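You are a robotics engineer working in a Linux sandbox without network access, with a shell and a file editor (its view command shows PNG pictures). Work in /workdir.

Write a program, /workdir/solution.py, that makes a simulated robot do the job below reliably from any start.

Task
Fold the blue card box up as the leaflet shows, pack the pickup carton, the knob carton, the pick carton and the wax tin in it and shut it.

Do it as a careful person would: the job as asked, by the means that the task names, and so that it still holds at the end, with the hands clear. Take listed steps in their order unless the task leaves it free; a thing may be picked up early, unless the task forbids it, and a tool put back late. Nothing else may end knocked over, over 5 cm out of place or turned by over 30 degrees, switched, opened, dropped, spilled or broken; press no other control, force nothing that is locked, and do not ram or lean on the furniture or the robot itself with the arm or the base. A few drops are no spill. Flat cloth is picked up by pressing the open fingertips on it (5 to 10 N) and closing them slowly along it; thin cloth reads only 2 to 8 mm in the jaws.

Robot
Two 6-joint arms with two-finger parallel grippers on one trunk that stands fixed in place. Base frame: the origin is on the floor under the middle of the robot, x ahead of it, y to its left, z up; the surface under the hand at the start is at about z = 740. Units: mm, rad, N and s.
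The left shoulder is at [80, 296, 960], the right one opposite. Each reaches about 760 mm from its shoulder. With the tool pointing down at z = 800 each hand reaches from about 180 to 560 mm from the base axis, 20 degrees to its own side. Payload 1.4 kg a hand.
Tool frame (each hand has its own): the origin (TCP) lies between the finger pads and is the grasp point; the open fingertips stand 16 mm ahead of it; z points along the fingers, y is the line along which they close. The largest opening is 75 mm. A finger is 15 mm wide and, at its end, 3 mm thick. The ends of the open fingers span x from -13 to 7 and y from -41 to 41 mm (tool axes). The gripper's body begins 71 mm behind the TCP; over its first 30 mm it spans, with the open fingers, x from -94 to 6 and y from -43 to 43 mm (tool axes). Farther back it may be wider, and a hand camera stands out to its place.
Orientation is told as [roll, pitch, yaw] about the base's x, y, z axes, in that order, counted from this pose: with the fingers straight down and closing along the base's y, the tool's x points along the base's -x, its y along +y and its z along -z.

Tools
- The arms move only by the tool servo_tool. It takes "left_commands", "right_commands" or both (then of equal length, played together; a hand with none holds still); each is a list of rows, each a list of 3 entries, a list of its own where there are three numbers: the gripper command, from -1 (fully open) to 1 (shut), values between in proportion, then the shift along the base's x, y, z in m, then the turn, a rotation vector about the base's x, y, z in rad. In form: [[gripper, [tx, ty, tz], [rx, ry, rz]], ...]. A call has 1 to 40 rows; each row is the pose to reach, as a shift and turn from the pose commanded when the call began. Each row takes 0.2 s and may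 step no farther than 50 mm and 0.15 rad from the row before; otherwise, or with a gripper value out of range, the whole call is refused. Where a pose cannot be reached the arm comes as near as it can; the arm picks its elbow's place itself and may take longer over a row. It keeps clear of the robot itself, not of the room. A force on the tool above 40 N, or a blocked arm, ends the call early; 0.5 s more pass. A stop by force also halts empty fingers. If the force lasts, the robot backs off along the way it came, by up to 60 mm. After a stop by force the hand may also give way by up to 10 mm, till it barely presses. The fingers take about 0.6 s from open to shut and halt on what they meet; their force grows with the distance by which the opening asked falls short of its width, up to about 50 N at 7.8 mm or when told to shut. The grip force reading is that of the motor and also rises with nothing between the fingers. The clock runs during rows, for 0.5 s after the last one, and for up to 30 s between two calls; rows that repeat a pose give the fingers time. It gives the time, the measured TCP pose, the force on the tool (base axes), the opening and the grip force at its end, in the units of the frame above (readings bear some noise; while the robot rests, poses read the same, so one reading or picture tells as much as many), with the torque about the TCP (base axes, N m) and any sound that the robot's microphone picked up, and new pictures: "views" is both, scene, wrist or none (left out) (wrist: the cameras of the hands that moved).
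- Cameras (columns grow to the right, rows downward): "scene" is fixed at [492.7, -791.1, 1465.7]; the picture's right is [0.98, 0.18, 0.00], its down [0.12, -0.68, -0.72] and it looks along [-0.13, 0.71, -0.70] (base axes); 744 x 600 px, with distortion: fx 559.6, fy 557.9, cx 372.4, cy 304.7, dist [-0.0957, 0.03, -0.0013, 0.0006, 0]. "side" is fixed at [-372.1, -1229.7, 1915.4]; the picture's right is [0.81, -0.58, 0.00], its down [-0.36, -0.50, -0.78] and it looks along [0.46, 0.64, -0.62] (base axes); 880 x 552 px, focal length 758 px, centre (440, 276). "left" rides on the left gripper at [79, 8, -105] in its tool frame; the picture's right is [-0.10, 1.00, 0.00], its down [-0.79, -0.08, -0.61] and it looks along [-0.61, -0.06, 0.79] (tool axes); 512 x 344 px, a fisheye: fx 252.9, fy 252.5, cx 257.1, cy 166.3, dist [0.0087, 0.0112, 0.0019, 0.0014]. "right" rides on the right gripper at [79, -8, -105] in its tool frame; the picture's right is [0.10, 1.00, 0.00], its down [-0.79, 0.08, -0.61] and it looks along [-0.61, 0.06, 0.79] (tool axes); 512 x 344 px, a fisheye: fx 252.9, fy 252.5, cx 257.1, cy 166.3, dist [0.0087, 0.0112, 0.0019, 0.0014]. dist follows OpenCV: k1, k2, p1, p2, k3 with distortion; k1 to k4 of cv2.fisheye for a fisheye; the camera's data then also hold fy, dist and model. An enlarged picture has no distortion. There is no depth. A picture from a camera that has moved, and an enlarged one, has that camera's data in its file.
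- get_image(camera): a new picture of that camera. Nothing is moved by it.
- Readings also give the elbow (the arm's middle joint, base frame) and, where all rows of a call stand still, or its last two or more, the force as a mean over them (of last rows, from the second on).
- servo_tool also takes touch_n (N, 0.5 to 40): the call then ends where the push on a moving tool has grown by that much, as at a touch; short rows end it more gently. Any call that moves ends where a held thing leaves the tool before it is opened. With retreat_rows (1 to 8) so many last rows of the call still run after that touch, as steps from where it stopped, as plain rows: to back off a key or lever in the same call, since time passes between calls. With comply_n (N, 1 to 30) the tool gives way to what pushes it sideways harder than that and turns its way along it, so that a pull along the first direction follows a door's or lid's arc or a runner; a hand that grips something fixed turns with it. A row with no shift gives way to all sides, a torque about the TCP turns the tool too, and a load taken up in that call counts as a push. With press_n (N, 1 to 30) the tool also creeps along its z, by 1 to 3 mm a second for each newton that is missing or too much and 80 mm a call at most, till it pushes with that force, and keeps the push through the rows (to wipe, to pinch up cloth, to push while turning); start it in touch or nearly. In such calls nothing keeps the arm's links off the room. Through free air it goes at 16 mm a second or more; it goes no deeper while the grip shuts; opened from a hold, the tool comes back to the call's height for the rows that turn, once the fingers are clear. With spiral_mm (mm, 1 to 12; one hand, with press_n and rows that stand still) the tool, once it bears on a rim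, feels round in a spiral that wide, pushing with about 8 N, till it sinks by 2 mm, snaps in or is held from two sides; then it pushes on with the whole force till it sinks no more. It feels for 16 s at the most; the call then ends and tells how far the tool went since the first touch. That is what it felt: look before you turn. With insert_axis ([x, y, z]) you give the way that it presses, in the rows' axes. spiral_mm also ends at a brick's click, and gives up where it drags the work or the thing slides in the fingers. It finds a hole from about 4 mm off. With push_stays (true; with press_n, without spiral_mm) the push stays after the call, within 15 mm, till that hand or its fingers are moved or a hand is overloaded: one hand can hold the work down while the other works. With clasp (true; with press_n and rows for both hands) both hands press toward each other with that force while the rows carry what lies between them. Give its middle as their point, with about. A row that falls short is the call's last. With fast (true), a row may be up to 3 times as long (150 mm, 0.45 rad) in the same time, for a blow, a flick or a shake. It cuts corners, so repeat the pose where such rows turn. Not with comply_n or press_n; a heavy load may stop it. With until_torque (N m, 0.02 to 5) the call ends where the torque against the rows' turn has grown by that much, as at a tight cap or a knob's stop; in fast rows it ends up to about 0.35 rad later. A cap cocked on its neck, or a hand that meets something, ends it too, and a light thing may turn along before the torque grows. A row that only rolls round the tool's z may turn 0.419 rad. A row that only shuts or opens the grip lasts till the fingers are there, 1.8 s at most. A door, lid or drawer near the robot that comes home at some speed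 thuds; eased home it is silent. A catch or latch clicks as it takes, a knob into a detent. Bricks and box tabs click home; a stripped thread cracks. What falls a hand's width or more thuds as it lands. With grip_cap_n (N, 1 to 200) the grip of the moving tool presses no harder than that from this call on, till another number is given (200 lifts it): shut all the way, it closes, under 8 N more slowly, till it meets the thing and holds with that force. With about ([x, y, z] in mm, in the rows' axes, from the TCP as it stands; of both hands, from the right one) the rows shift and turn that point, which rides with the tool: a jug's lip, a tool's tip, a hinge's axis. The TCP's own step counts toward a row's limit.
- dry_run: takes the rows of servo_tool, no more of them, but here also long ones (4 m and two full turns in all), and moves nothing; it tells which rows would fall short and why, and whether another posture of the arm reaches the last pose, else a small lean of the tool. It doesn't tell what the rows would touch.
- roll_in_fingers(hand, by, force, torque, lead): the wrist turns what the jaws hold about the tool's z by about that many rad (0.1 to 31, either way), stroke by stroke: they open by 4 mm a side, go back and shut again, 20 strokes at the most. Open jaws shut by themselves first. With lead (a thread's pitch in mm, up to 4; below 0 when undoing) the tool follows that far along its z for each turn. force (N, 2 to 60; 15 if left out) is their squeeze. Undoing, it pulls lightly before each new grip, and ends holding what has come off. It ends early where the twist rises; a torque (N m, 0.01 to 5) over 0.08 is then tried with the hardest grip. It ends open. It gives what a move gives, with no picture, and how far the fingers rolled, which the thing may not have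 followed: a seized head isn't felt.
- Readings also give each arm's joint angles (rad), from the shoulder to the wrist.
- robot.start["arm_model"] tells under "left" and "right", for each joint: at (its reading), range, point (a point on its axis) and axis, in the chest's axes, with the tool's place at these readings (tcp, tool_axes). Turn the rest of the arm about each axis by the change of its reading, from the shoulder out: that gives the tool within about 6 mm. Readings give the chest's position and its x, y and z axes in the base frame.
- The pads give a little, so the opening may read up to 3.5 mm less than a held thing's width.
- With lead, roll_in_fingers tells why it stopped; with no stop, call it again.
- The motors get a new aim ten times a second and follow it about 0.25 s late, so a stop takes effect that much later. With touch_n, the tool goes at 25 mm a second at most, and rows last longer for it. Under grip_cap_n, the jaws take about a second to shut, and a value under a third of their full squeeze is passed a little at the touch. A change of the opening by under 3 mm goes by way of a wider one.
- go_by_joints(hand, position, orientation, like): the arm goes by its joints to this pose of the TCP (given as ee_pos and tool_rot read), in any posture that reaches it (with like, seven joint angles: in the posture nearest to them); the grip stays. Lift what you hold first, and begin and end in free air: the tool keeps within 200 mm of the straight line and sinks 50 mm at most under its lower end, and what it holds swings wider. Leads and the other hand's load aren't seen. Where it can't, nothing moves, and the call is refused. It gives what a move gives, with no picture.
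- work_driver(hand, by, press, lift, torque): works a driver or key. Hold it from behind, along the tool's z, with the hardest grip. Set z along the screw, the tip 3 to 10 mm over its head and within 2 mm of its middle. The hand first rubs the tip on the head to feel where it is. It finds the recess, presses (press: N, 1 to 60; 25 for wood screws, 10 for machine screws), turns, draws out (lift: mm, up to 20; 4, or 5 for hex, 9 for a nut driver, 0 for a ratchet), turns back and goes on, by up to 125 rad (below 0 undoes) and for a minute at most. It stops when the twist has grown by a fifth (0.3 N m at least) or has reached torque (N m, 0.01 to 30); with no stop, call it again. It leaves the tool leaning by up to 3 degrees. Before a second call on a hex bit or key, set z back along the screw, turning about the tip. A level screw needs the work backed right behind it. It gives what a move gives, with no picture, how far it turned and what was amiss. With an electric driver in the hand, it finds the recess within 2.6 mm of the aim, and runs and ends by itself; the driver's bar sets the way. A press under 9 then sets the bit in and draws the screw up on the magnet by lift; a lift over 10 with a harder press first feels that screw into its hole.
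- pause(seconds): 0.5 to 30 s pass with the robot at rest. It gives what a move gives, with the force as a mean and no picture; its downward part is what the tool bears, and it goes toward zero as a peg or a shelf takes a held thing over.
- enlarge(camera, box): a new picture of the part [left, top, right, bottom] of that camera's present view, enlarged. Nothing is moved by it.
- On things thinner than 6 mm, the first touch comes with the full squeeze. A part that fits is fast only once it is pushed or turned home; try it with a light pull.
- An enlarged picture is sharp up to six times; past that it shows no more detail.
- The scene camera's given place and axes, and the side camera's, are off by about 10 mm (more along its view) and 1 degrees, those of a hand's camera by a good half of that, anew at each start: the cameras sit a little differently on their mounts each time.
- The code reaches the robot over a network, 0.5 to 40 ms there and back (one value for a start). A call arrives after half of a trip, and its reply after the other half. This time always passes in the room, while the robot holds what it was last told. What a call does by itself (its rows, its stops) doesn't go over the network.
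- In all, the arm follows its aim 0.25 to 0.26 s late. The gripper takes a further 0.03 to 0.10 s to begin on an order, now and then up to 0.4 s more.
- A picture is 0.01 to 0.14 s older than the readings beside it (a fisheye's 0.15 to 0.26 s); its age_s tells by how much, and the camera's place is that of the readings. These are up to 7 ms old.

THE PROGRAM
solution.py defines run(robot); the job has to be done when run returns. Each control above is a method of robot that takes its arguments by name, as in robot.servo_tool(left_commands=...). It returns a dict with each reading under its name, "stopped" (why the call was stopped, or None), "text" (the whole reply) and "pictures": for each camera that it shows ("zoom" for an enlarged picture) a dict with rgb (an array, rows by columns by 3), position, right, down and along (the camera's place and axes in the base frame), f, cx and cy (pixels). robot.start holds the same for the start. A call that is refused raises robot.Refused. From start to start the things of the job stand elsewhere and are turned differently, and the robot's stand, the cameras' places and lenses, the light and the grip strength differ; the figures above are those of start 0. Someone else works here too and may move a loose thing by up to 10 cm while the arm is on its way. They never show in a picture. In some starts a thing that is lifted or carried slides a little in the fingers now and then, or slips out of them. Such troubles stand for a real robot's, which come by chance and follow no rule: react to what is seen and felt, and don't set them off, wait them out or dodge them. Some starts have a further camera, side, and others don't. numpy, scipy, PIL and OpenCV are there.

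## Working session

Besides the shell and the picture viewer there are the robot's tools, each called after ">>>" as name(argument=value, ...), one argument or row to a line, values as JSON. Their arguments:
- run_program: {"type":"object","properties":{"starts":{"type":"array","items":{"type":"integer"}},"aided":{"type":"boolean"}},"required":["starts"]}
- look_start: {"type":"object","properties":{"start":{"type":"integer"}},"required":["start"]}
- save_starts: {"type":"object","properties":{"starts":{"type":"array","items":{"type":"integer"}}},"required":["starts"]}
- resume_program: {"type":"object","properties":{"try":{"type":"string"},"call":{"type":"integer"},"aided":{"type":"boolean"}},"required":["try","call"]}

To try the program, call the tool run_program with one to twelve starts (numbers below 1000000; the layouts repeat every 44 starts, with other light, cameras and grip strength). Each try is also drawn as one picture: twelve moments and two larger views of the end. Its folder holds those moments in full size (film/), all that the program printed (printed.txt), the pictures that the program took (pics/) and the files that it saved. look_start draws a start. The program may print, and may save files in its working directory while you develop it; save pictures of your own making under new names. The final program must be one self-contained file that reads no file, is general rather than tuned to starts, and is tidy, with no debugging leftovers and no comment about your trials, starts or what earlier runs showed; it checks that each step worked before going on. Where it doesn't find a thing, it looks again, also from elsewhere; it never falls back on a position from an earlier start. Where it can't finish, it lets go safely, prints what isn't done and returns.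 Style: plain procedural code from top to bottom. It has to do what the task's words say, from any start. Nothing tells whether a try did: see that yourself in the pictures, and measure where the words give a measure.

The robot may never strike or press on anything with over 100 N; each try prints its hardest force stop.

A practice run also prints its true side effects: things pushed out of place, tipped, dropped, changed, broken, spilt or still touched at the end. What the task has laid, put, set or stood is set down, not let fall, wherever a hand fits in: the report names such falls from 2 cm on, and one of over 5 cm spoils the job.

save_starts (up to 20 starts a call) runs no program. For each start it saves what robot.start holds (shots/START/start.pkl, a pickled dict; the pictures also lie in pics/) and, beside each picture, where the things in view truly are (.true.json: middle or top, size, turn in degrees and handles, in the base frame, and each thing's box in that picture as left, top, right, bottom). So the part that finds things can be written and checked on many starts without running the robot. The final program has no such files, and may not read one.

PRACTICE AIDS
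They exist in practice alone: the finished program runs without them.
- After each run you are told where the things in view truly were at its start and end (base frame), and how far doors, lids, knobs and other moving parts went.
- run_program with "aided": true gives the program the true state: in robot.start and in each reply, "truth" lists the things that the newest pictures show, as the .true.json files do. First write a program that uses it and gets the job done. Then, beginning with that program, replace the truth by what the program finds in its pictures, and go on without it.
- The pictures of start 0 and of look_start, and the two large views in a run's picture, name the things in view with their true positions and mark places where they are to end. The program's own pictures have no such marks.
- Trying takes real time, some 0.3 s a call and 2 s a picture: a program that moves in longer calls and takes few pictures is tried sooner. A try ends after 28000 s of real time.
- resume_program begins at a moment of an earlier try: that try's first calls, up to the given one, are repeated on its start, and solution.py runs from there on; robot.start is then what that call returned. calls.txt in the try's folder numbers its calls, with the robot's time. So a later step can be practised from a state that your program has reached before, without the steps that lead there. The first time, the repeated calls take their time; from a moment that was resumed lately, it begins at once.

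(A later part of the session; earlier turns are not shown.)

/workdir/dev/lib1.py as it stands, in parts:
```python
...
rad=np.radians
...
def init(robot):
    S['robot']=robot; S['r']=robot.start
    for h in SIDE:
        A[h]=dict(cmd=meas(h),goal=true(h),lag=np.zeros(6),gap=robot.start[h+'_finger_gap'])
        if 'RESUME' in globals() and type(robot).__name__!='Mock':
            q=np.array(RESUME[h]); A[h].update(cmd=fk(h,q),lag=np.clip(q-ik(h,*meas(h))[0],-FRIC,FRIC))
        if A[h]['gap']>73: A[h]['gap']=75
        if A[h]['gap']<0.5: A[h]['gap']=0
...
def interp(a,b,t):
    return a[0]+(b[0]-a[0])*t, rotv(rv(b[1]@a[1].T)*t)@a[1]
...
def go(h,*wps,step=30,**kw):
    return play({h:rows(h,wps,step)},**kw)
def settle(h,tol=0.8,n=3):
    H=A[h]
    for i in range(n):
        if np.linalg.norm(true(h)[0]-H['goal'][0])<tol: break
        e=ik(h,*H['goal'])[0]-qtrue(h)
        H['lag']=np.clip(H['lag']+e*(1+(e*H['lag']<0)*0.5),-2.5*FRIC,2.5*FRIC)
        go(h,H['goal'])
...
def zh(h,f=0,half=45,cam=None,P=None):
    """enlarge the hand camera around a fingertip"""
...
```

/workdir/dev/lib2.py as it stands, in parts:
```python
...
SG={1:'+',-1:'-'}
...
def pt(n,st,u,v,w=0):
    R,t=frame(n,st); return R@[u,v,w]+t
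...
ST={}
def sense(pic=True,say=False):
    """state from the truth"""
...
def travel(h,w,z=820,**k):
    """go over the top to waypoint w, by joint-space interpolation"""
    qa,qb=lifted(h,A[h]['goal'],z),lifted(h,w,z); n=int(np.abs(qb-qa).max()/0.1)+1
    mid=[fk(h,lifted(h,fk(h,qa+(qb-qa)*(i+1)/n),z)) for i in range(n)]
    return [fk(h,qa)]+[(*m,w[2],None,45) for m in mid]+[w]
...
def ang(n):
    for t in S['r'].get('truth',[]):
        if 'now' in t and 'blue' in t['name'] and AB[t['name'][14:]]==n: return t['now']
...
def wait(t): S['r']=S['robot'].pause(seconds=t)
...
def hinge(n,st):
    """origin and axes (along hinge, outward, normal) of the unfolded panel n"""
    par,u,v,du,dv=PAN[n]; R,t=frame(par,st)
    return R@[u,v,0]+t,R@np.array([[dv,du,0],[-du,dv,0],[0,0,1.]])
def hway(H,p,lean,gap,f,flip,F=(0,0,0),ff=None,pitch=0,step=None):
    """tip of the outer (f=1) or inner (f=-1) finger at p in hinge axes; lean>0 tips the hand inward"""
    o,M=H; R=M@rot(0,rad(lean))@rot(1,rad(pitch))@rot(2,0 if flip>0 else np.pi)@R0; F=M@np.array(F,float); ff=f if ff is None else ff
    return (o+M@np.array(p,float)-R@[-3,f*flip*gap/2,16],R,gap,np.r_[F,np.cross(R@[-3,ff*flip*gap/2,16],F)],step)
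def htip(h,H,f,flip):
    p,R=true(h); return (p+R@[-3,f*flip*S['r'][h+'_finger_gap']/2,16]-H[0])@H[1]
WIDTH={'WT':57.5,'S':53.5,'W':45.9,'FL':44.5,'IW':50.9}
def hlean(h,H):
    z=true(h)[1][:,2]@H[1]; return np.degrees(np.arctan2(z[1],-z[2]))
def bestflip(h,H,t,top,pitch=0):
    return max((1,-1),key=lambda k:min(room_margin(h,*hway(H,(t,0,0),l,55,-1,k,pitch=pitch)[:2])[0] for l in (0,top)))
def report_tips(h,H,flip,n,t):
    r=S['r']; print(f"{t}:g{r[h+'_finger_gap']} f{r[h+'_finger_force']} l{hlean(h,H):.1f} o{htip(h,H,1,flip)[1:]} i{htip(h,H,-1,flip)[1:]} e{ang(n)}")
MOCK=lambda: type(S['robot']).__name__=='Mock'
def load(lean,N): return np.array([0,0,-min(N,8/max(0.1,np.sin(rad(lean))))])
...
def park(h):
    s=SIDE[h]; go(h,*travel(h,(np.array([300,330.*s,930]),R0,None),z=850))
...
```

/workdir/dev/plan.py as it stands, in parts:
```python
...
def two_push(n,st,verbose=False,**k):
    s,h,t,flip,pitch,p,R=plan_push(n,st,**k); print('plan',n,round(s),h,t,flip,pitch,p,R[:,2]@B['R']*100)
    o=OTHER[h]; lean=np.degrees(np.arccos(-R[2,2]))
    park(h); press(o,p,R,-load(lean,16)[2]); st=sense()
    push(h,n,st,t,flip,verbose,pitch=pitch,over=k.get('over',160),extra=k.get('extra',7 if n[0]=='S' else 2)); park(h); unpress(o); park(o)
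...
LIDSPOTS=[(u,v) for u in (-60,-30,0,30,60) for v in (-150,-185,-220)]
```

```bash
cd /workdir; cat dev/plan.py dev/coll.py dev/mk.py dev/mock.py dev/mont.py; for e in 14 15 16 17 18 19; do echo "#e$e"; cat dev/e$e.py; done
```

```text
# vectorised feasibility
BALLS=np.array([(1,60,0,60,30),(1,131,0,55,36),(1,190,0,60,28),(2,4,13,-2,41),(2,1,-17,-1,38),(2,71,0,-79,36),(2,67,0,-48,33),(3,-10,0,2,35),(3,0,0,-26,31),
 (4,-44,0,-110,30),(4,86,0,-124,15),(4,41,0,-116,7),(4,-5,35,-80,11),(4,-5,-35,-80,11),(4,-85,35,-80,11),(4,-85,-35,-80,11),(4,-45,35,-80,11),(4,-45,-35,-80,11),(4,-45,0,-50,18),(4,-8,0,-40,16),(4,-3,0,0,10)],float)
def vrot(a,t):
    c,s=np.cos(t),np.sin(t); M=np.zeros(t.shape+(3,3)); i,j=(a+1)%3,(a+2)%3
    M[...,a,a]=1; M[...,i,i]=c; M[...,j,j]=c; M[...,j,i]=s; M[...,i,j]=-s
    return M
def vik(h,p,R):
    s=SIDE[h]; R6=R@R0; W=p+R6@[44,0,166.3]-[60,300.*s,960]
    az=np.arctan2(W[...,1],W[...,0]); R1=vrot(2,az); M=np.swapaxes(R1,-1,-2)@R6
    b=np.arcsin(np.clip(-M[...,1,2],-1,1)); a=np.arctan2(M[...,0,2],M[...,2,2]); c=np.arctan2(M[...,1,0],M[...,1,1])
    x=np.hypot(W[...,0],W[...,1])-20+74*np.sin(a); z=W[...,2]+74*np.cos(a)
    L1,L2=264,np.hypot(245,60); k=(x*x+z*z-L1*L1-L2*L2)/(2*L1*L2); e=np.arccos(np.clip(k,-1,1))
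    q2=np.arctan2(x,z)-np.arctan2(L2*np.sin(e),L1+L2*np.cos(e)); d3=e-np.arctan2(245,60)
    q=Q_REF+np.stack([-s*az,q2,d3,a-q2-d3,s*b,s*c],-1)
    m=np.minimum(np.minimum(q-Q_LO,Q_HI-q).min(-1),(1-k)*3)
    R2=R1@vrot(1,q2); R3=R1@vrot(1,q2+d3); R4=R1@vrot(1,a); R5=R4@vrot(0,b)
    P3=[60,300.*s,960]+R1@[20,0,0]+R2@[0,0,264]; P4=P3+R3@[245,0,60]; P5=P4+R4@[0,0,-74]
    F={1:(P3,R3),2:(P4,R4),3:(P5,R5),4:(p,R)}
    return q,m,np.stack([F[int(b_[0])][0]+F[int(b_[0])][1]@b_[1:4] for b_ in BALLS],-2)
ROOM={'edge':190,'back':615,'left':150,'right':-520}
def room_margin(h,p,R,parts=False):
    """smallest clearance, mm (joint margin counts 4 mm a degree)"""
    q,m,b=vik(h,p,R); r=BALLS[:,4]
    d=np.maximum(np.maximum([-200,-480,845]-b,b-[160,480,905]),0)
    plate=(np.linalg.norm(d,axis=-1)-r).min(-1)-8
    table=(b[...,:-3,2]-r[:-3]-743).min(-1)+6
    leaf=((ROOM['back']+0.7*(b[...,2]-740)-b[...,0])*0.82-r).min(-1)
    o=np.stack([np.degrees(m)*4-8,plate,table,leaf],-1)
    return (o if parts else o.min(-1)),b
def apart(a,b):
    r=BALLS[:,4]
    return (np.linalg.norm(a[...,:,None,:]-b[...,None,:,:],axis=-1)-r[:,None]-r).min((-1,-2))
def placed(G,w):
    """waypoint(s) made for the box at the origin, for each placement (x,y,th) of G"""
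    Rz=vrot(2,rad(G[:,2]))[:,None]; p=np.array([x[0] for x in w]); R=np.array([x[1] for x in w])
    return (Rz@p[...,None])[...,0]+np.c_[G[:,:2],0*G[:,0]][:,None],Rz@R
SHAPE={'F':[(101.5,81.4),(-101.5,81.4),(-101.5,-81.4),(101.5,-81.4)],'FW':[(101.5,81.4),(101.5,134.5),(-101.5,134.5),(-101.5,81.4)],'WT':[(98.5,134.5),(98.5,141.1),(-98.5,141.1),(-98.5,134.5)],
 'IW':[(98.5,141.1),(96.5,192),(-96.5,192),(-98.5,141.1)],'BW':[(101.5,-81.4),(-101.5,-81.4),(-101.5,-134.5),(101.5,-134.5)],'LID':[(97.1,-134.5),(-97.1,-134.5),(-97.1,-287.5),(97.1,-287.5)],
 'FL':[(92,-287.5),(-92,-287.5),(-81,-332),(81,-332)]}
for s_,n_ in SG.items():
    for k_,v_ in {'S':[(101.5,78.2),(101.5,-78.2),(155,-78.2),(155,78.2)],'FE':[(103.5,78.2),(153.5,78.2),(153.5,118),(143,137.5),(103.5,137.5)],'BE':[(104.5,-78.2),(104.5,-137.5),(143,-137.5),(153.5,-118),(153.5,-78.2)],
                  'W':[(97.1,-139.5),(97.1,-281),(143,-262),(143,-187),(131,-165.5),(117,-150),(105,-142)]}.items():
        SHAPE[k_+n_]=[(u*s_,v) for u,v in v_][::s_]
def corners(st): return np.array([pt(n,st,u,v) for n,P in SHAPE.items() for u,v in P])
def foot_margin(G,st):
    c=corners({**st,'x':0,'y':0,'th':0}); P=c@np.swapaxes(vrot(2,rad(G[:,2])),-1,-2)+np.c_[G[:,:2],0*G[:,0]][:,None]
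    return np.stack([(ROOM['back']+0.7*(P[...,2]-742)-P[...,0]).min(1)-5,ROOM['left']-P[...,1].max(1),P[...,1].min(1)-ROOM['right'],G[:,0]-ROOM['edge']-70],-1)
GRID=np.array([(x,y,t) for x in range(250,561,15) for y in range(-300,41,20) for t in range(-90,51,10)],float)
O={'x':0,'y':0,'th':0}
def score(ways,st,G=GRID,cap=30):
    m=foot_margin(G,st).min(-1); ok=m>0; G=G[ok]; o=np.minimum(m[ok]+10,cap); B_=[]
    for h,w in ways.items():
        a,b=room_margin(h,*placed(G,w)); o=np.minimum(o,a.min(1)); B_.append(b)
    if len(B_)==2:
        k=o>0
        o[k]=np.minimum(o[k],apart(B_[0][k],B_[1][k]).min(1)-5)
    m[:]=-99; m[ok]=o
    return m
def report(tag,m,G=GRID,thr=10):
    k=m>thr
    if k.any(): print(tag,'n',k.sum(),'best',round(m.max()),G[m.argmax()],'x',G[k,0].min(),G[k,0].max(),'y',G[k,1].min(),G[k,1].max(),'th',G[k,2].min(),G[k,2].max())
    else: print(tag,'none; best',round(m.max()),G[m.argmax()])
def surface(st,names=None):
    out=[]
    for n,P in SHAPE.items():
        if names and n not in names: continue
        P=np.array(P); Q=np.vstack([np.linspace(a,b,int(np.linalg.norm(b-a)/22)+2)[:-1] for a,b in zip(P,np.roll(P,-1,0))]); Q=np.vstack([Q,(Q+P.mean(0))/2])
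        R,t=frame(n,st); out.append(np.c_[Q,0*Q[:,0]]@R.T+t)
    out=np.vstack(out); return out[out[:,2]>752]
def off_points(b,P):
    if not len(P): return np.full(b.shape[:-2],99.)
    return (np.sqrt(np.maximum(0,(b*b).sum(-1)[...,None]+(P*P).sum(-1)-2*b@P.T)).min(-1)-BALLS[:,4]).min(-1)
def commanded(h,w):
    q=ik(h,*w[:2])[0]
    return fk(h,q+jac(h,q).T@w[3]/1000/KP) if len(w)>3 and w[3] is not None else w[:2]
def way_margin(h,way):
    P=[w[:2] for w in way]+[commanded(h,w) for w in way]
    m,b=room_margin(h,np.array([p[0] for p in P]),np.array([p[1] for p in P]),True)
    return min(m[:len(way)].min(),m[:,0].min()+8),b
def off_arm(b,other):
    o=other.reshape(-1,3); r=np.tile(BALLS[:,4],len(other))
    return ((np.sqrt(np.maximum(0,(b*b).sum(-1)[...,None]+(o*o).sum(-1)-2*b@o.T))-r).min(-1)-BALLS[:,4]).min(-1)
LEANS=[(0,0)]+[(l*np.cos(a),l*np.sin(a)) for l in (15,28,40) for a in rad(np.arange(0,360,30))]
HOLD=[(np.hypot(*l),rotv(rad(np.array([-l[1],l[0],0])))@rot(2,rad(y))@R0) for l in LEANS for y in range(-180,180,30)]
HOLD_LEAN,HOLD_R=np.array([x[0] for x in HOLD]),np.array([x[1] for x in HOLD])
def holder(h,st,spots,other,P):
    tips=np.array([pt('F',st,u,v,1.5) for u,v in spots]); i,j=np.divmod(np.arange(len(tips)*len(HOLD)),len(HOLD))
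    R=HOLD_R[j]; p=tips[i]-R@[-3,0,16]; m,b=room_margin(h,p,R); cost=(HOLD_LEAN[j]/12)**2; k=np.where(m>0)[0]
    if not len(k): return -99,None,None
    m=np.minimum(m[k],off_points(b[k],P)+8); k,m=k[m>0],m[m>0]
    if not len(k): return -99,None,None
    m=np.minimum(m,off_arm(b[k],other)-8); s=np.minimum(m,25)-cost[k]+0.02*m; n=s.argmax()
    return s[n],spots[i[k[n]]],R[k[n]]
FLOOR=[(u,v) for u in (-65,-30,0,30,65) for v in (-50,0,50)]
def plan_push(n,st,spots=FLOOR,hands=('right','left'),ts=(-45,0,45),**k):
    P=np.vstack([surface({**st,n:y}) for y in (st.get(n,15),90,125,160)]); best=(-999,)
    for h in hands:
        for t in ts:
            for flip in (1,-1):
                for pitch in (0,-15,15):
                    m,b=way_margin(h,push_way(n,st,t,flip,pitch=pitch,**k)[1][1::6]); m=min(m,25)-abs(pitch)/3-abs(t-ts[1])/20
                    if m<=max(0,best[0]): continue
                    s,p,R=holder(OTHER[h],st,spots,b,P)
                    s=min(s,25)+m-25 if min(s,m)>0 else min(s,m)
                    if s>best[0]: best=(s,h,t,flip,pitch,p,R)
    return best
OTHER={'left':'right','right':'left'}
def two_push(n,st,verbose=False,**k):
    s,h,t,flip,pitch,p,R=plan_push(n,st,**k); print('plan',n,round(s),h,t,flip,pitch,p,R[:,2]@B['R']*100)
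    o=OTHER[h]; lean=np.degrees(np.arccos(-R[2,2]))
    park(h); press(o,p,R,-load(lean,16)[2]); st=sense()
    push(h,n,st,t,flip,verbose,pitch=pitch,over=k.get('over',160),extra=k.get('extra',7 if n[0]=='S' else 2)); park(h); unpress(o); park(o)
def plan_ear(n,st,over):
    P=np.vstack([surface({**st,n:y}) for y in (0,90,over)]); best=(-999,)
    for h in SIDE:
        for yaw0 in (0,180):
            for lean in (20,35):
                for pitch in (0,-15,15,-30,30):
                    a,w,c=ear_way(n,st,yaw0,lean,over,pitch)
                    m,b=way_margin(h,a+w[3::3]); m=min(m,25)-abs(pitch)/8-(lean-20)/5
                    if m<=max(0,best[0]): continue
                    s,p,R=holder(OTHER[h],st,FLOOR,b,P)
                    s=min(s,25)+m-25 if min(s,m)>0 else min(s,m)
                    if s>best[0]: best=(s,h,dict(yaw0=yaw0,lean=lean,pitch=pitch,over=over),p,R)
    return best
def two_ear(n,st,over):
    s,h,k,p,R=plan_ear(n,st,over); print('plan',n,round(s),h,k,p,R[:,2]@B['R']*100)
    o=OTHER[h]; lean=np.degrees(np.arccos(-R[2,2]))
    park(h); press(o,p,R,-load(lean,14)[2]); st=sense()
    push_ear(h,n,st,**k); park(h); unpress(o); park(o)
LIDSPOTS=[(u,v) for u in (-60,-30,0,30,60) for v in (-150,-185,-220)]
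def frames(h,q):
    s=SIDE[h]; d=np.asarray(q)-Q_REF
    R1=rot(2,-s*d[0]); P2=np.array([60,300.*s,960])+R1@[20,0,0]
    R2=R1@rot(1,d[1]); P3=P2+R2@[0,0,264]
    R3=R2@rot(1,d[2]); P4=P3+R3@[245,0,60]
    R4=R3@rot(1,d[3]); P5=P4+R4@[0,0,-74]
    R5=R4@rot(0,s*d[4]); R6=R5@rot(2,s*d[5])
    return [(P2,R2),(P3,R3),(P4,R4),(P5,R5),(P5+R6@[-44,0,-166.3],R6@R0)]
FI,SC,SR,FS=pickle.load(open('/workdir/dev/spheres.pkl','rb'))
def balls(h,pose):
    F=frames(h,ik(h,*pose)[0]); c=SC+(37.5*FS)[:,None]*[0,1,0]
    return np.array([F[i][0]+F[i][1]@x for i,x in zip(FI,c)])
def clearance(l,r):
    return (np.linalg.norm(balls('left',l)[:,None]-balls('right',r),axis=-1)-SR[:,None]-SR).min()
def body_clear(h,pose):
    b=balls(h,pose); d=np.maximum(np.maximum([-200,-480,845]-b,b-[160,480,905]),0)
    return (np.linalg.norm(d,axis=1)-SR).min()
"""mk.py eN [run call]: build solution.py, embedding the commanded poses of that moment"""
import sys,glob,pickle,re,numpy as np
src=open('/workdir/dev/lib1.py').read()+open('/workdir/dev/lib2.py').read()+open('/workdir/dev/plan.py').read()
if len(sys.argv)>2:
    d=glob.glob('/workdir/runs/'+sys.argv[2]+'*')[0]; call=int(sys.argv[3])
    line=[l for l in open(d+'/calls.txt') if re.match(r'\s*%d\b'%call,l)][0]; print(line[:150])
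    t=float(re.search(r'(\d+\.\d+) ?s',line).group(1))
    log=[l for l in pickle.load(open(d+'/log.pkl','rb')) if isinstance(l,tuple)]
    cmd={}
    for l in log:
        if l[-1]<=t+0.06: cmd[l[0]]=l[1].tolist(); tt=l[-1]
    print('log time',tt,'call time',t)
    src+=f'RESUME={cmd!r}\n'
src+=open(f'/workdir/dev/{sys.argv[1]}.py').read()
open('/workdir/solution.py','w').write(src)
import sys,pickle,os,numpy as np
from scipy.spatial.transform import Rotation as Rot
R0=np.diag([-1.,1,-1])
class Refused(Exception): pass
class Mock:
    Refused=Refused
    def __init__(s,start):
        s.start=pickle.load(open(f'/workdir/shots/{start}/start.pkl','rb')); s.r=dict(s.start); s.n=0; s.traj=[]
        import json
        s.start['truth']=s.r['truth']=json.load(open(f'/workdir/shots/{start}/pics/000_scene.true.json'))['things']
        s.P={h:(np.array(s.r[h+'_ee_pos']),Rot.from_euler('xyz',s.r[h+'_tool_rot']).as_matrix()@R0) for h in('left','right')}
    def servo_tool(s,**k):
        s.r=dict(s.r); s.n+=1; P0=dict(s.P)
        n=max(len(k.get(h+'_commands',[])) for h in s.P)
        for i in range(n):
          for h in s.P:
            if h+'_commands' not in k: continue
            g,t,w=k[h+'_commands'][i]; p,R=P0[h][0]+1000*np.array(t),Rot.from_rotvec(w).as_matrix()@P0[h][1]
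            assert np.linalg.norm(p-s.P[h][0])<50 and Rot.from_matrix(R@s.P[h][1].T).magnitude()<0.15,'step'
            s.P[h]=(p,R); s.r[h+"_finger_gap"]=(1-g)*37.5; s.r[h+"_finger_force"]=7
            s.r[h+'_ee_pos']=p.round(1).tolist(); s.r[h+'_tool_rot']=Rot.from_matrix(R@R0).as_euler('xyz').tolist()
          s.traj.append((s.n,dict(s.P),{h:s.r[h+'_finger_gap'] for h in s.P}))
        s.r['time']+=0.2*n+0.5; s.r['text']='time'
        return s.r
    def pause(s,seconds): return s.r
    def get_image(s,camera): return s.r
    def enlarge(s,camera,box): return {**s.r,'pictures':{'zoom':s.r['pictures'][camera]}}
if __name__=='__main__':
    src=open('/workdir/solution.py').read(); os.makedirs('/tmp/mock',exist_ok=True); os.chdir('/tmp/mock')
    g={}; exec(src,g); g['show']=lambda *a:None
    m=Mock(int(sys.argv[1]) if len(sys.argv)>1 else 0)
    try: g['run'](m); print('mock ok',m.n,'calls',round(m.r['time']),'s')
    except SystemExit: print('mock FAILED at call',m.n+1)
    k={}; exec(open('/workdir/dev/lib1.py').read()+open('/workdir/dev/coll.py').read(),k)
    bad={}
    for n,P,_ in m.traj:
        c=k['clearance'](P['left'],P['right']); b=min(k['body_clear'](h,P[h]) for h in P)
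        if c<6 or b<10: o=bad.get(n,(99,99)); bad[n]=(min(o[0],round(c)),min(o[1],round(b)))
    print('tight (call: arms, body)',bad)
import sys,glob,os
from PIL import Image, ImageDraw, ImageEnhance
import numpy as np
def mont(files,cols=3,w=520,out='/tmp/m.png',gamma=1.0,rot=True):
    ims=[]
    for f in files:
        im=Image.open(f).convert('RGB')
        if rot and ('_left' in f or '_right' in f): im=im.rotate(180)
        im=im.resize((w,int(im.size[1]*w/im.size[0])),Image.LANCZOS)
        if gamma!=1: im=Image.fromarray((255*(np.array(im)/255.)**gamma).astype(np.uint8))
        ImageDraw.Draw(im).text((3,3),os.path.basename(f)[:-4],fill=(255,255,0))
        ims.append(im)
    h=max(i.size[1] for i in ims); n=(len(ims)+cols-1)//cols
    W=Image.new('RGB',(w*min(cols,len(ims)),h*n))
    for i,im in enumerate(ims): W.paste(im,(i%cols*w,i//cols*h))
    W.save(out)
if __name__=='__main__':
    # mont.py run pattern cols width gamma [from to step]
    a=sys.argv
    d=sorted(glob.glob('/workdir/runs/*'))[-1] if a[1]=='last' else sorted(glob.glob('/workdir/runs/'+a[1]+'*'))[-1]
    fs=sorted(f for p in a[2].split(',') for f in glob.glob(d+'/'+('' if '/' in p else 'pics/')+p+'.png'))
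    fs=[f for f in fs if not os.path.basename(f).startswith('000_') or '000' in a[2]]
    if len(a)>6: fs=fs[slice(*[int(x) if x else None for x in a[6].split(':')])]
    print(d,len(fs))
    mont(fs,int(a[3]),int(a[4]),gamma=float(a[5]) if len(a)>5 else 0.75)
#e14
def run(robot):
    init(robot); h='left'; st=sense(False)
    if MOCK():
        st=dict(x=380,y=-105,th=-8,IW=13); usebox(st); press('right',(0,-25),ori(0,0,-20))
    A['right']['wr']=lean_on('right',(0,0,-14))[3]
    W_,down=front_way(st,u=0)
    a=W_[0]; a0=(a[0]+B['R']@[0,10,0],a[1],0)
    go(h,*travel(h,(a0[0]+[0,0,40],a[1],0),z=830),a0); settle(h,2,1)
    def pr(i): print(i,tipv(h,-1)[1:],tipv(h,1)[1:],S['r'][h+'_finger_force'],np.round(S['r'][h+'_wrist_force'][1:]),*[f'{n}{ang(n)}' for n in ('FW','WT','IW','FE+','FE-','S+','S-')],angles()[:22] if 'box' in angles() else '')
    pr('s'); go(h,*W_[:7],step=10); pr(6)
    go('right',lean_on('right',(0,3,-18)))
    for i,w in enumerate(W_[7:],7):
        go(h,w,step=10); pr(i)
    zoom(W(0,70,40),110)
    go('right',lean_on('right',(0,0,-14)))
    for z,N in ((40,12),(25,14),(12,14)): go(h,down(z,38,N),step=6); pr(z)
    zoom(W(0,70,40),110)
    go(h,down(14,38,2)); go(h,down(14,24,2),step=3); pr('24'); go(h,down(14,12,2),step=3); pr('12')
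    grip(h,0,5); pr('shut'); zoom(W(0,70,40),110)
    grip(h,40,3); p,R=A[h]['goal']; go(h,(p+[0,0,90],R)); park(h); unpress('right'); park('right'); sense(say=True)
#e15
def run(robot):
    init(robot); h='right'; st=sense(False)
    lift(h,'S+',st,-20,top=35); st=sense()
    two_push('S+',st); st=sense()
    carry(h,'S+',st,dict(x=370,y=-105,th=-5)); st=sense()
    lift(h,'S-',st,-20,top=35); st=sense()
    two_push('S-',st,True); st=sense()
    lift(h,'IW',st,0,top=40); st=sense(say=True)
    press(h,(0,-25),ori(0,0,-20)); st=sense()
    for n in ('FE+','FE-'): push_ear('left',n,st,pitch=-20 if n=='FE+' else 10)
    st=sense(say=True)
#e16
def run(robot):
    init(robot); h='right'; st=sense(False)
    if MOCK(): ST.update(x=380,y=-105,th=-8); ST['S+']=ST['S-']=88; st=sense()
    lift(h,'WT',st,0,top=40); st=sense(say=True)
    press(h,(0,-25),ori(0,0,-20)); st=sense(); h='left'
    for s in (1,-1):
        push_ear(h,'FE'+SG[s],st,pitch=-20 if s>0 else 10,over=145); nudge(h,s,st,-22 if s>0 else 0)
    st=sense(say=True)
    W_=front_way(st,u=0)
    a=W_[0]; a0=(a[0]+B['R']@[0,10,3],a[1],0)
    go(h,*travel(h,(a0[0]+[0,0,40],a[1],0),z=830),a0); settle(h,2,1)
    def pr(i): print(i,tipv(h,-1)[1:],tipv(h,1)[1:],S['r'][h+'_finger_force'],round(S['r'][h+'_wrist_force'][2]),*[f'{n}{ang(n)}' for n in ('FW','WT','IW','FE+','FE-','S+','S-')])
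    go(h,*W_[:6],step=10)
    for i,w in enumerate(W_[6:],6):
        go(h,w,step=10); pr(i)
        if i%3==0: zoom(W(0,70,40),110)
    grip(h,0,5); pr('shut'); zoom(W(0,70,40),110)
    grip(h,50,3); p,R=A[h]['goal']; go(h,(p+[0,0,90],R)); park(h); unpress('right'); park('right'); sense(say=True)
#e17
def run(robot):
    init(robot); h='left'; st=sense(False)
    if MOCK():
        ST.update(x=380,y=-105,th=-8); st=sense(); go(h,*travel(h,front_way(st)[0][-1]))
    W_,down=front_way(st,u=0)
    def pr(i): print(i,tipv(h,-1)[1:],S['r'][h+'_finger_gap'],S['r'][h+'_finger_force'],round(S['r'][h+'_wrist_force'][2]),*[f'{n}{ang(n)}' for n in ('FW','WT','IW')],angles()[:22] if 'box' in angles() else '')
    go(h,down(7,38,0),step=6); settle(h,1.5,2); pr('down')
    for g in (28,18,11): go(h,down(7,g,2),step=3); pr(g)
    grip(h,0,5); pr('squeeze')
    go(h,down(4,0,22),step=3); pr('load')
    grip(h,7,3); pr('7'); wait(1); pr('7')
    grip(h,10.5,3); pr('ease'); wait(1); pr('ease')
    go(h,down(3,10.5,0),step=3)
    grip(h,24,3); pr('open'); grip(h,40,2); pr('open'); p,R=A[h]['goal']; go(h,(p+[0,0,70],R)); grip(h,0,4); pr('up')
    R=ori(0); go(h,at((0,76.5,62),R,0,x=-3)); settle(h); go(h,at((0,76.5,52),R,0,x=-3),step=4); pr('touch')
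    for N in (15,28): go(h,at((0,76.5,54),R,0,x=-3,F=(0,0,-N)),step=4); pr('press')
    unpress(h); pr('up'); zoom(W(0,70,40),110); park(h)
#e18
def run(robot):
    init(robot); h='left'; st=sense(False)
    if MOCK(): ST.update(x=383,y=-100,th=-9); park('right')
    ST.update({'FW':90,'WT':88,'IW':92,'FE+':90,'FE-':90,'S+':90,'S-':90,'BE+':-13,'BE-':-38}); st=sense()
    carry('left','FW',st,dict(x=385,y=0,th=0),t=0); st=sense(say=True)
    for n in ('BE+','BE-'): two_ear(n,st,130); st=sense()
    for s in (1,-1):
        n='W'+SG[s]
        t=float((pt('LID',st,0,-222)-hinge(n,st)[0])@hinge(n,st)[1][:,0])
        lift('right',n,st,t,top=38); st=sense()
        two_push(n,st,spots=LIDSPOTS,ts=(t-20,t,t+20),over=135); st=sense()
    lift('right','FL',st,0,top=40); st=sense()
    two_push('FL',st,spots=LIDSPOTS,over=168); st=sense(say=True)
#e19
def run(robot):
    init(robot); h='left'; st=sense(False)
    if MOCK(): ST.update(x=385,y=4,th=0); park('right'); park('left')
    ST.update({'FW':90,'WT':88,'IW':92,'FE+':90,'FE-':90,'S+':90,'S-':90,'BE+':57,'BE-':74}); st=sense(say=True)
    for s in (1,-1):
        n='W'+SG[s]
        t=float((pt('LID',st,0,-222)-hinge(n,st)[0])@hinge(n,st)[1][:,0])
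        lift('right',n,st,t,top=38,verbose=s>0); st=sense()
        if s<0: two_push(n,st,True,spots=LIDSPOTS,ts=(t-20,t,t+20),over=135); st=sense()
```

View /workdir/start0/pics/000_scene.png

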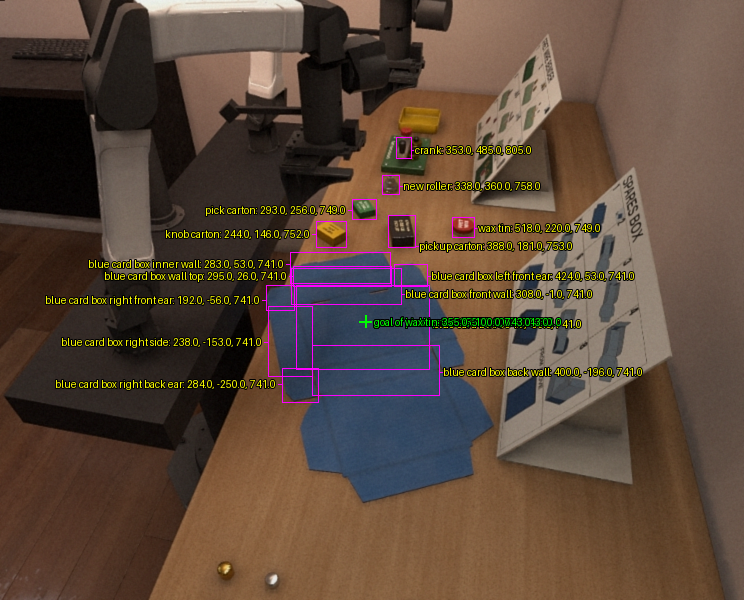

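```bash
cd /workdir; cat runs/054_start0/printed.txt | head -70; ls runs/054_start0; tail -5 runs/054_start0/calls.txt | cut -c1-200
```

```text
ST x=385 y=4 WT=88 FW=90 IW=92 FE+=90 FE-=90 S+=90 S-=90 BE+=57 BE-=74
down:g67.0 f0.1 l-2.1 o[52.6 -4.9] i[-14.4  -2.4] e0.1
0:g65.0 f3.7 l-2.2 o[51.5 -4.8] i[-13.4  -2.3] e0.1
1:g60.6 f3.1 l-2.4 o[48.4 -4.8] i[-12.2  -2.3] e0.1
2:g56.7 f0.8 l-2.7 o[46.4 -5. ] i[-10.2  -2.3] e0.0
3:g54.1 f2.4 l-2.7 o[46.6 -4.7] i[-7.5 -2.2] e0.1
4:g51.3 f5.1 l-2.5 o[46.  -4.9] i[-5.2 -2.7] e0.3
5:g47.1 f3.6 l-2.2 o[45.3 -4.3] i[-1.8 -2.5] e0.9
6:g45.3 f10.6 l-2.1 o[44.9 -4.2] i[-0.3 -2.5] e1.3
7:g42.1 f9.0 l-1.9 o[44.3 -4.1] i[ 2.2 -2.7] e1.3
top:g39.4 f0.1 l37.4 o[28.8 24.5] i[-2.5  0.5] e9.3
top:g41.1 f8.2 l37.2 o[34. 25.] i[1.3 0.1] e40.9
plan W- 20 right -222.00000000000003 -1 0 (0, -150) [ -0.  -46.9 -88.3]
start:g59.5 f0.1 l0.2 o[53.2  2.3] i[-6.3  2.1] e18.6
0:g60.0 f2.4 l0.4 o[45.8  2.5] i[-14.2   2.1] e18.8
2:g56.4 f1.7 l0.0 o[40.9 12.8] i[-15.5  12.8] e33.3
4:g50.1 f2.3 l0.1 o[36.  19.4] i[-14.1  19.3] e43.3
6:g42.4 f1.7 l0.7 o[30.7 24.5] i[-11.7  24. ] e51.8
8:g35.2 f1.7 l1.2 o[25.5 28.6] i[-9.7 27.9] e60.1
10:g30.1 f2.3 l2.6 o[19.  30.7] i[-11.   29.3] e69.2
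12:g30.1 f1.9 l-1.1 o[-7.3 31.9] i[-37.4  32.5] e105.9
14:g30.1 f2.4 l-1.6 o[-16.2  29.9] i[-46.3  30.7] e120.9
16:g29.7 f0.3 l-7.1 o[-52.   31.1] i[-81.5  34.8] e84.7
18:g29.7 f0.1 l-8.9 o[-64.8  24.1] i[-94.1  28.7] e67.7
over:g29.7 f0.1 l-7.9 o[-59.9  23.8] i[-89.3  27.9] e67.7
over:g29.7 f0.1 l-7.1 o[-52.9  21.2] i[-82.4  24.9] e67.7
over:g29.7 f0.1 l-6.6 o[-50.3  21.3] i[-79.8  24.8] e67.7
done | W-56.5 BE-74.3 BE+57.0 W+9.3 S-89.5 S+89.5 IW86.3
calls.txt
film
film.png
log.pkl
pics
printed.txt
solution.py
298 546.4 s servo_tool
299 548.1 s servo_tool
300 549.4 s servo_tool
301 553.8 s servo_tool
302 553.8 s enlarge
```

```bash
cd /workdir; cat >> dev/lib2.py <<'EOF'
def lift(h,n,st,t,top=35,N=18,past=3,pitch=0,hold=2,verbose=False,flip=None):
    """pinch-roll: leaves the flat panel raised a little"""
    width=WIDTH[n.strip('+-')]; H=hinge(n,st); e=width+4; a=-2.6; F=(0,0,-N); flip=flip or bestflip(h,H,t,top,pitch)
    pr=lambda t:report_tips(h,H,flip,n,t)
    w=lambda p,a,g,f,**k:hway(H,p,a,g,f,flip,pitch=pitch,**k)
    K=[(0,0),(0,0),(0,-.3),(.5,-.6),(1,-.8),(1.8,-1),(2.5,-1)][max(0,int((width-past+3.4*8-75)/3.4+1)):]
    g=width-past+3.4*(len(K)+1)
    go(h,*travel(h,w((t,e,40),a,g,1),z=830),w((t,e,5.5),a,g,1)); settle(h)
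    if ang(n) is None: zh(h,flip,40)
    go(h,w((t,e,-6),a,g,1),step=4)
    go(h,w((t,e,-3),a,g,1,F=F,ff=0),step=3); l0=hlean(h,H)+np.degrees(3/g)
    if verbose: pr('down')
    for i,(rise,ff) in enumerate(K):
        g-=3.4; e=max(e-1.5,width)
        if rise and not MOCK(): a+=np.clip(l0-np.degrees(3/g)+rise-hlean(h,H),-0.5,1.2)
        go(h,w((t,e,-3),a,g,1,F=F,ff=ff))
        if verbose: pr(i)
    v=0 if MOCK() else htip(h,H,-1,flip)[1]-1
    wp=lambda a,g,z=-1.5,N=N,dv=0: w((t,v+dv,z),a,g,-1,F=load(a,N))
    go(h,*[wp(x,g) for x in np.linspace(a,top*.45,6)[1:]],step=3)
    if verbose: pr('half')
    g-=3.4; v+=2; go(h,wp(top*.45,g))
    if verbose: pr('step')
    go(h,*[wp(x,g) for x in np.linspace(top*.45,top,7)[1:]],step=3); pr('top')
    wait(hold)
    if not MOCK(): v=htip(h,H,-1,flip)[1]
    g0=min(75,width+14)
    go(h,wp(top,g0,N=6),wp(top,g0,3,0,-2),step=8); go(h,wp(top,g0,50,0,-5))
def push_way(n,st,t,flip,over=160,lean=0,pitch=0,g=30,extra=7):
    H=hinge(n,st); w=WIDTH[n.strip('+-')]; y0=max(12,st.get(n,15)); zo=(w-9)*np.sin(rad(over))
    def wp(y,load=1,clear=0,up=0):
        c,s=np.cos(rad(y)),np.sin(rad(y)); M=moment(n,y)*load
        if y<90:
            p=np.array([t,w*c+1.5*s+clear,max(0,w*s-1.5*c-np.interp(y,(30,90),(10,17)))+up]); k=np.interp(y,(30,70),(1,0))
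            F=k*np.array([0,-4.,0.3*M/w])*load+(1-k)*np.array([0,-M/w/max(s,.5),0])
        else:
            r=np.interp(y,(90,115,over),(w-17,w-23,w-15)); p=np.array([t,r*c+1.5*s+clear,r*s-1.5*c+up]); F=M/r*np.array([0,-s*np.interp(y,(110,over),(.9,.6)),c])+[0,0,-load*np.interp(y,(135,160),(0,extra))]
        return hway(H,p,lean,np.interp(y,(25,80),(w+14,g)),1,flip,F=F,pitch=pitch)
    back=0.62*(over-9)-12
    return [wp(y0,0,8,60),wp(y0,0,8)],[wp(y0,0),wp(y0)]+[wp(y) for y in np.linspace(y0,over,19)[1:]],[wp(y,0) for y in np.linspace(over,back,7)[1:]]+[wp(back,0,0,45)]
def moment(n,y): return 0.0045*(0.38*y+5.6)*1000*{'S':1,'W':0.75,'FL':1.1,'BW':1.3}[n.strip('+-')]
EOF
cat > dev/e20.py <<'EOF'
def run(robot):
    init(robot); h='left'; st=sense(False)
    if MOCK(): ST.update(x=385,y=4,th=0); park('right'); park('left')
    ST.update({'FW':90,'WT':88,'IW':92,'FE+':90,'FE-':90,'S+':90,'S-':90,'BE+':57,'BE-':74}); st=sense(say=True)
    for s in (1,-1):
        n='W'+SG[s]
        t=float((pt('LID',st,0,-222)-hinge(n,st)[0])@hinge(n,st)[1][:,0])
        lift('right',n,st,t,top=36,verbose=s>0); st=sense()
        two_push(n,st,s>0,spots=LIDSPOTS,ts=(t-15,t,t+15),over=153); st=sense()
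    lift('right','FL',st,0,top=38); st=sense()
    two_push('FL',st,spots=LIDSPOTS,over=168); st=sense(say=True)
EOF
python3 dev/mk.py e20 053 233; python3 dev/mock.py | grep -E 'plan|mock|tight|LIMIT|Error'
```

```text
233 438.5 s enlarge

log time 438.5 call time 438.5
plan W+ 24 right 222.0 1 0 (-60, -150) [ 22.4 -12.9 -96.6]
plan W- 19 right -237.0 -1 0 (30, -150) [ 23.5 -40.7 -88.3]
plan FL 24 right 0 -1 0 (0, -150) [ -0.  -25.9 -96.6]
mock ok 119 calls 202 s
tight (call: arms, body) {22: (3, 50), 46: (-1, 53)}
```

>>> resume_program(
  try="053_start0",
  call=233,
  aided=true,
)

```text
start 0: the program ran to its end; ended at 676 s after 131 calls; force stops 0; side effects: none; picture: runs/055_start0/film.png
truly, at the start (base frame, mm): blue card box middle [354.0, -99.0, 741.0], turned -155.0 degrees; pickup carton middle [388.0, 181.0, 753.0], turned -76.0 degrees; blue card box inside top [355.0, -100.0, 743.0], turned -155.0 degrees; knob carton middle [244.0, 146.0, 752.0], turned -35.0 degrees; pick carton middle [293.0, 256.0, 749.0], turned 123.0 degrees; wax tin middle [518.0, 220.0, 749.0], turned 92.0 degrees; blue card box right front ear middle [192.0, -56.0, 741.0], turned to -0.0 degrees (shut 90.0, open 0.0); blue card box right side middle [238.0, -153.0, 741.0], turned to -0.0 degrees (shut 90.0, open 0.0); blue card box front wall middle [308.0, -1.0, 741.0], turned to -0.0 degrees (shut 90.0, open 0.0); blue card box wall top middle [295.0, 26.0, 741.0], turned to 0.0 degrees (shut 90.0, open 0.0); new roller middle [338.0, 360.0, 758.0], turned -70.0 degrees; blue card box inner wall middle [283.0, 53.0, 741.0], turned to 0.0 degrees (shut 90.0, open 0.0); blue card box right back ear middle [284.0, -250.0, 741.0], turned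 to 0.0 degrees (shut 90.0, open 0.0); blue card box back wall middle [400.0, -196.0, 741.0], turned to -0.0 degrees (shut 90.0, open 0.0); crank middle [353.0, 485.0, 805.0], turned -90.0 degrees; blue card box left front ear middle [424.0, 53.0, 741.0], turned to -0.0 degrees (shut 90.0, open 0.0)
truly, at the end (base frame, mm): blue card box middle [386.0, 10.0, 742.0], turned 180.0 degrees; pickup carton middle [388.0, 181.0, 753.0], turned -76.0 degrees; blue card box inside top [386.0, 8.0, 743.0], turned 180.0 degrees; knob carton middle [244.0, 146.0, 752.0], turned -35.0 degrees; pick carton middle [293.0, 256.0, 749.0], turned 123.0 degrees; wax tin middle [518.0, 220.0, 749.0], turned 92.0 degrees; new roller middle [338.0, 360.0, 758.0], turned -70.0 degrees; blue card box lid flap middle [386.0, -273.0, 763.0], turned to 102.3 degrees (shut 90.0, open 0.0); crank middle [353.0, 485.0, 805.0], turned -90.0 degrees; red thumb nut middle [353.0, 520.0, 813.0], turned -90.0 degrees; small black nut middle [376.0, 487.0, 779.0], turned -90.0 degrees; blue card box right lid wing middle [269.0, -204.0, 742.0], turned to 0.3 degrees (shut 90.0, open 0.0); white spacer middle [353.0, 520.0, 802.0], turned -93.0 degrees; brass guide roller middle [376.0, 487.0, 767.0], turned -90.0 degrees; blue card box lid middle [386.0, -201.0, 741.0], turned to 0.0 degrees (shut 90.0, open 0.0); rusty roller middle [353.0, 520.0, 778.0], turned -90.0 degrees
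truly, parts that move: blue card box right front ear turns from 90 (shut) to 0 (open) degrees: -0 at the start, -0 to -0 on the way, -0 at the end; blue card box right side turns from 90 (shut) to 0 (open) degrees: -0 at the start, -0 to 89.6 on the way, 89.5 at the end; blue card box front wall turns from 90 (shut) to 0 (open) degrees: -0 at the start, -0 to -0 on the way, -0 at the end; blue card box wall top turns from 90 (shut) to 0 (open) degrees: 0 at the start, 0 to 92.9 on the way, 92.8 at the end; blue card box inner wall turns from 90 (shut) to 0 (open) degrees: 0 at the start, 0 to 86.4 on the way, 86.4 at the end; blue card box right back ear turns from 90 (shut) to 0 (open) degrees: 0 at the start, 0 to 74.4 on the way, 74.1 at the end; blue card box back wall turns from 90 (shut) to 0 (open) degrees: -0 at the start, -0.1 to 0.1 on the way, -0 at the end; blue card box left front ear turns from 90 (shut) to 0 (open) degrees: -0 at the start, -0 to -0 on the way, -0 at the end
ST x=385 y=4 FW=90 WT=88 IW=92 FE+=90 FE-=90 S+=90 S-=90 BE+=57 BE-=74
down:g69.9 f0.2 l-2.9 o[47.8 -5.2] i[-22.   -1.7] e0.1
0:g66.8 f0.0 l-2.6 o[47.9 -5.2] i[-18.8  -2.3] e0.1
1:g64.0 f2.0 l-2.4 o[47.6 -5.3] i[-16.3  -2.6] e0.1
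2:g60.1 f0.2 l-2.6 o[46.1 -4.9] i[-13.9  -2.2] e0.2
3:g55.6 f0.1 l-2.9 o[46.1 -5.3] i[-9.4 -2.5] e0.6
4:g53.1 f0.0 l-2.8 o[46.3 -5.2] i[-6.8 -2.7] e0.7
5:g51.8 f7.6 l-2.3 o[46.3 -4.8] i[-5.5 -2.7] e1.0
6:g48.0 f6.3 l-2.0 o[45.2 -4.2] i[-2.7 -2.5] e1.9
half:g46.2 f0.0 l15.9 o[39.3 11.4] i[-5.1 -1.2] e0.1
step:g42.8 f0.0 l15.8 o[35.9 10.1] i[-5.3 -1.5] e0.1
top:g42.4 f0.1 l35.4 o[28.  24.9] i[-6.5  0.3] e0.1
plan W+ 24 right 222.0 1 0 (-60, -150) [ 22.6 -12.5 -96.6]
start:g60.4 f0.1 l-0.2 o[54.3  0.4] i[-6.1  0.7] e0.1
0:g60.6 f1.3 l-1.6 o[35.9 -0. ] i[-24.7   1.6] e-0.0
2:g58.8 f0.2 l-6.7 o[7.7 0.3] i[-50.7   7.2] e-0.0
4:g49.8 f0.1 l-6.8 o[1.  9.8] i[-48.5  15.7] e-0.0
6:g41.7 f0.1 l-6.1 o[-3.  17.3] i[-44.4  21.8] e-0.0
8:g32.7 f0.0 l-5.2 o[-11.2  20.8] i[-43.8  23.7] e-0.0
10:g29.7 f0.0 l-7.6 o[-36.1  18.6] i[-65.6  22.6] e-0.0
12:g29.7 f0.1 l-10.6 o[-57.4  10.7] i[-86.6  16.2] e-0.0
14:g29.7 f0.1 l-11.5 o[-68.4   2.4] i[-97.5   8.4] e-0.0
16:g29.7 f0.1 l-9.6 o[-66.9   0.3] i[-96.2   5.2] e0.0
18:g29.5 f0.1 l-8.0 o[-66.4  -0.4] i[-95.6   3.7] e0.1
over:g29.7 f0.1 l-5.8 o[-56.6   1.4] i[-86.1   4.4] e0.1
over:g29.7 f0.1 l-4.5 o[-48.5   4. ] i[-78.1   6.3] e0.1
over:g29.7 f0.1 l-4.2 o[-46.7   4.9] i[-76.3   7.1] e0.1
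done | BE-74.4 BE+56.9 S-89.6 S+89.5 IW86.3
top:g42.1 f0.1 l34.9 o[35.3 24.1] i[ 0.8 -0. ] e0.1
plan W- 19 right -237.0 -1 0 (30, -150) [ 23.5 -40.7 -88.3]
start:g59.4 f0.2 l0.3 o[54.8 -0. ] i[-4.6 -0.3] e0.2
over:g30.0 f0.0 l-2.4 o[-37.4  16.1] i[-67.4  17.4] e0.2
done | BE+56.9 BE-74.3 S+89.5 S-89.5 IW86.3
top:g40.4 f0.1 l37.8 o[30.8 24. ] i[-1.1 -0.7] e2.5
plan FL 24 right 0 -1 0 (0, -150) [ -0.  -25.9 -96.6]
start:g58.0 f0.3 l-0.2 o[51.1 -0.7] i[-6.9 -0.5] e3.0
over:g29.8 f0.0 l-1.4 o[-33.3   3.3] i[-63.1   4. ] e172.0
done | box[-1.  6.  2.] 0 t0 FL102.3 BE+57.2 BE-74.1 S-89.5 S+89.5 IW86.4
ST x=386 y=10 FL=102 FW=90 WT=88 IW=86 FE+=90 FE-=90 S+=90 S-=90 BE+=57 BE-=74
```

```bash
cd /workdir; grep -l grip_cap runs/*/solution.py dev/*.py | head -20; grep -h grip_cap dev/*.py | cut -c1-220 | head
```

```text
runs/009_start0/solution.py
runs/022_start0/solution.py
runs/023_start0/solution.py
runs/025_start0/solution.py
runs/026_start0/solution.py
runs/027_start0/solution.py
runs/029_start0/solution.py
runs/030_start0/solution.py
dev/e8.py
        w=list(w); w[2]=A[h]['gap']=40; go(h,w,grip_cap_n=n,**k)
```

```bash
cd /workdir; grep -h grip_cap runs/009*/solution.py runs/03[0]*/solution.py | cut -c1-260; cat dev/e8.py | cut -c1-250; head -c 2500 runs/030_start0/printed.txt
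```

```text
        play({h:r},grip_cap_n=5); A[h]['gap']=w[-1][2]
        go(h,w,grip_cap_n=6,step=3); show(h,a)
    go(h,at((u,v,1),O(a),75,1,x=-3,F=(0,0,N)),at((u,v,1),O(a),75,1,x=-3),at((u,v+10,40),O(a),75,1,x=-3),step=10,grip_cap_n=200); show(h,'open')
    go(h,*(travel(h,at((u,v,40),O(a),g,-1,x=-3)) if first else []),at((u,v,7),O(a),g,-1,x=-3),grip_cap_n=200); settle(h)
        go(h,w,step=3,**({'grip_cap_n':cap} if cap else {})); pr(round(a+k))
    go(h,at((u,v,1),O(a+k),75,1,x=-3,F=(0,0,N)),at((u,v,1),O(a+k),75,1,x=-3),at((u,v,15),O(0),75,1,x=-3),step=10,grip_cap_n=200); sense(False)
def run(robot):
    init(robot); h='right'; u=-128; N=-16
    R=ori(0,0,-2.3); g=75; c=-104
    go(h,at((u+40,c,150),R,g),at((u,c,60),R),at((u,c,20),R,g),at((u,c,8),R,g)); settle(h)
    go(h,at((u,c,0),R,g,F=(0,0,N)),step=3); show(h,'press')
    def cap(w,n,**k):
        w=list(w); w[2]=A[h]['gap']=40; go(h,w,grip_cap_n=n,**k)
    for g in (70,66,62.5): go(h,at((u,c,0),R,g,F=(0,0,N))); show(h,'sq')
    v=L(true(h)[0]+true(h)[1]@[0,S['r'][h+'_finger_gap']/2,16])[1]
    for a in (3,10,17,25,35,45,55):
        g=S['r'][h+'_finger_gap']
        cap(at((u,v,0),ori(0,0,a),g,1,F=(0,0,N)),6,step=2); show(h,(a,S['r'][h+'_ft_torque']))
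        if S['r'][h+'_finger_gap']<44: break
    zh(h,0,55); A[h]['gap']=g
    go(h,at((u,v,0),ori(0,0,a),75,1,F=(0,0,N)),step=3); show(h,'open')
    S['r']=robot.pause(seconds=10); show(h,'10s')
ST x=354 y=-99 th=25
-- 0 0 6
0:g71.5 f0.0 o[-140.4   -4.2] i[-68.9  -1.6] e0.1
1:g68.8 f2.3 o[-138.5   -4. ] i[-69.8  -1.8] e0.1
2:g66.5 f7.3 o[-137.    -3.9] i[-70.5  -1.9] e0.2
0:g66.5 f7.5 o[-137.    -2.5] i[-70.6  -1.4] e0.8
1:g66.5 f7.7 o[-137.6   -0.2] i[-71.1  -1.3] e3.0
4:g66.3 f7.1 o[-136.8    3.8] i[-70.7  -1. ] e6.8
11:g65.8 f5.1 o[-134.8   12. ] i[-70.3  -0.6] e14.7
ST x=355 y=-100 th=25
-- 0 6 8
0:g71.8 f1.7 o[-140.7   -4.1] i[-68.9  -1.8] e0.2
1:g68.7 f3.9 o[-138.4   -4. ] i[-69.7  -1.8] e0.1
2:g66.8 f10.5 o[-137.8   -3.7] i[-71.   -1.8] e0.1
0:g61.2 f9.8 o[-137.1   -1.4] i[-75.9  -1.5] e1.8
1:g58.0 f9.6 o[-136.6    0.8] i[-78.7  -1.2] e3.4
4:g57.9 f9.4 o[-136.     4.5] i[-78.3  -1. ] e6.9
11:g57.8 f8.2 o[-133.9   11.7] i[-77.4  -0.5] e13.9
ST x=356 y=-101 th=25
-- -3 0 8
0:g72.0 f3.0 o[-140.3   -3.6] i[-68.3  -1.3] e0.5
1:g69.3 f6.3 o[-137.2   -3.3] i[-67.9  -1.2] e0.6
2:g66.9 f7.1 o[-137.    -3.4] i[-70.1  -1.5] e0.6
3:g63.4 f7.1 o[-136.2   -3.2] i[-72.9  -1.6] e0.9
4:g59.7 f7.3 o[-135.5   -2.6] i[-75.8  -1.4] e1.4
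2:g59.7 f6.3 o[-135.7    0.4] i[-76.   -0.9] e3.8
3:g59.5 f6.0 o[-136.     2.8] i[-76.6  -0.4] e5.6
6:g59.5 f5.3 o[-135.2    5.5] i[-76.   -0.6] e8.6
13:g59.2 f4.8 o[-133.    12.9] i[-75.3  -0.2] e15.9
ST x=357 y=-102 th=24
LIMIT right [ 514.4 -146.1  764.8] [17.6 86.1 12.6 85.1 85.9 -5.4] -0.06
```

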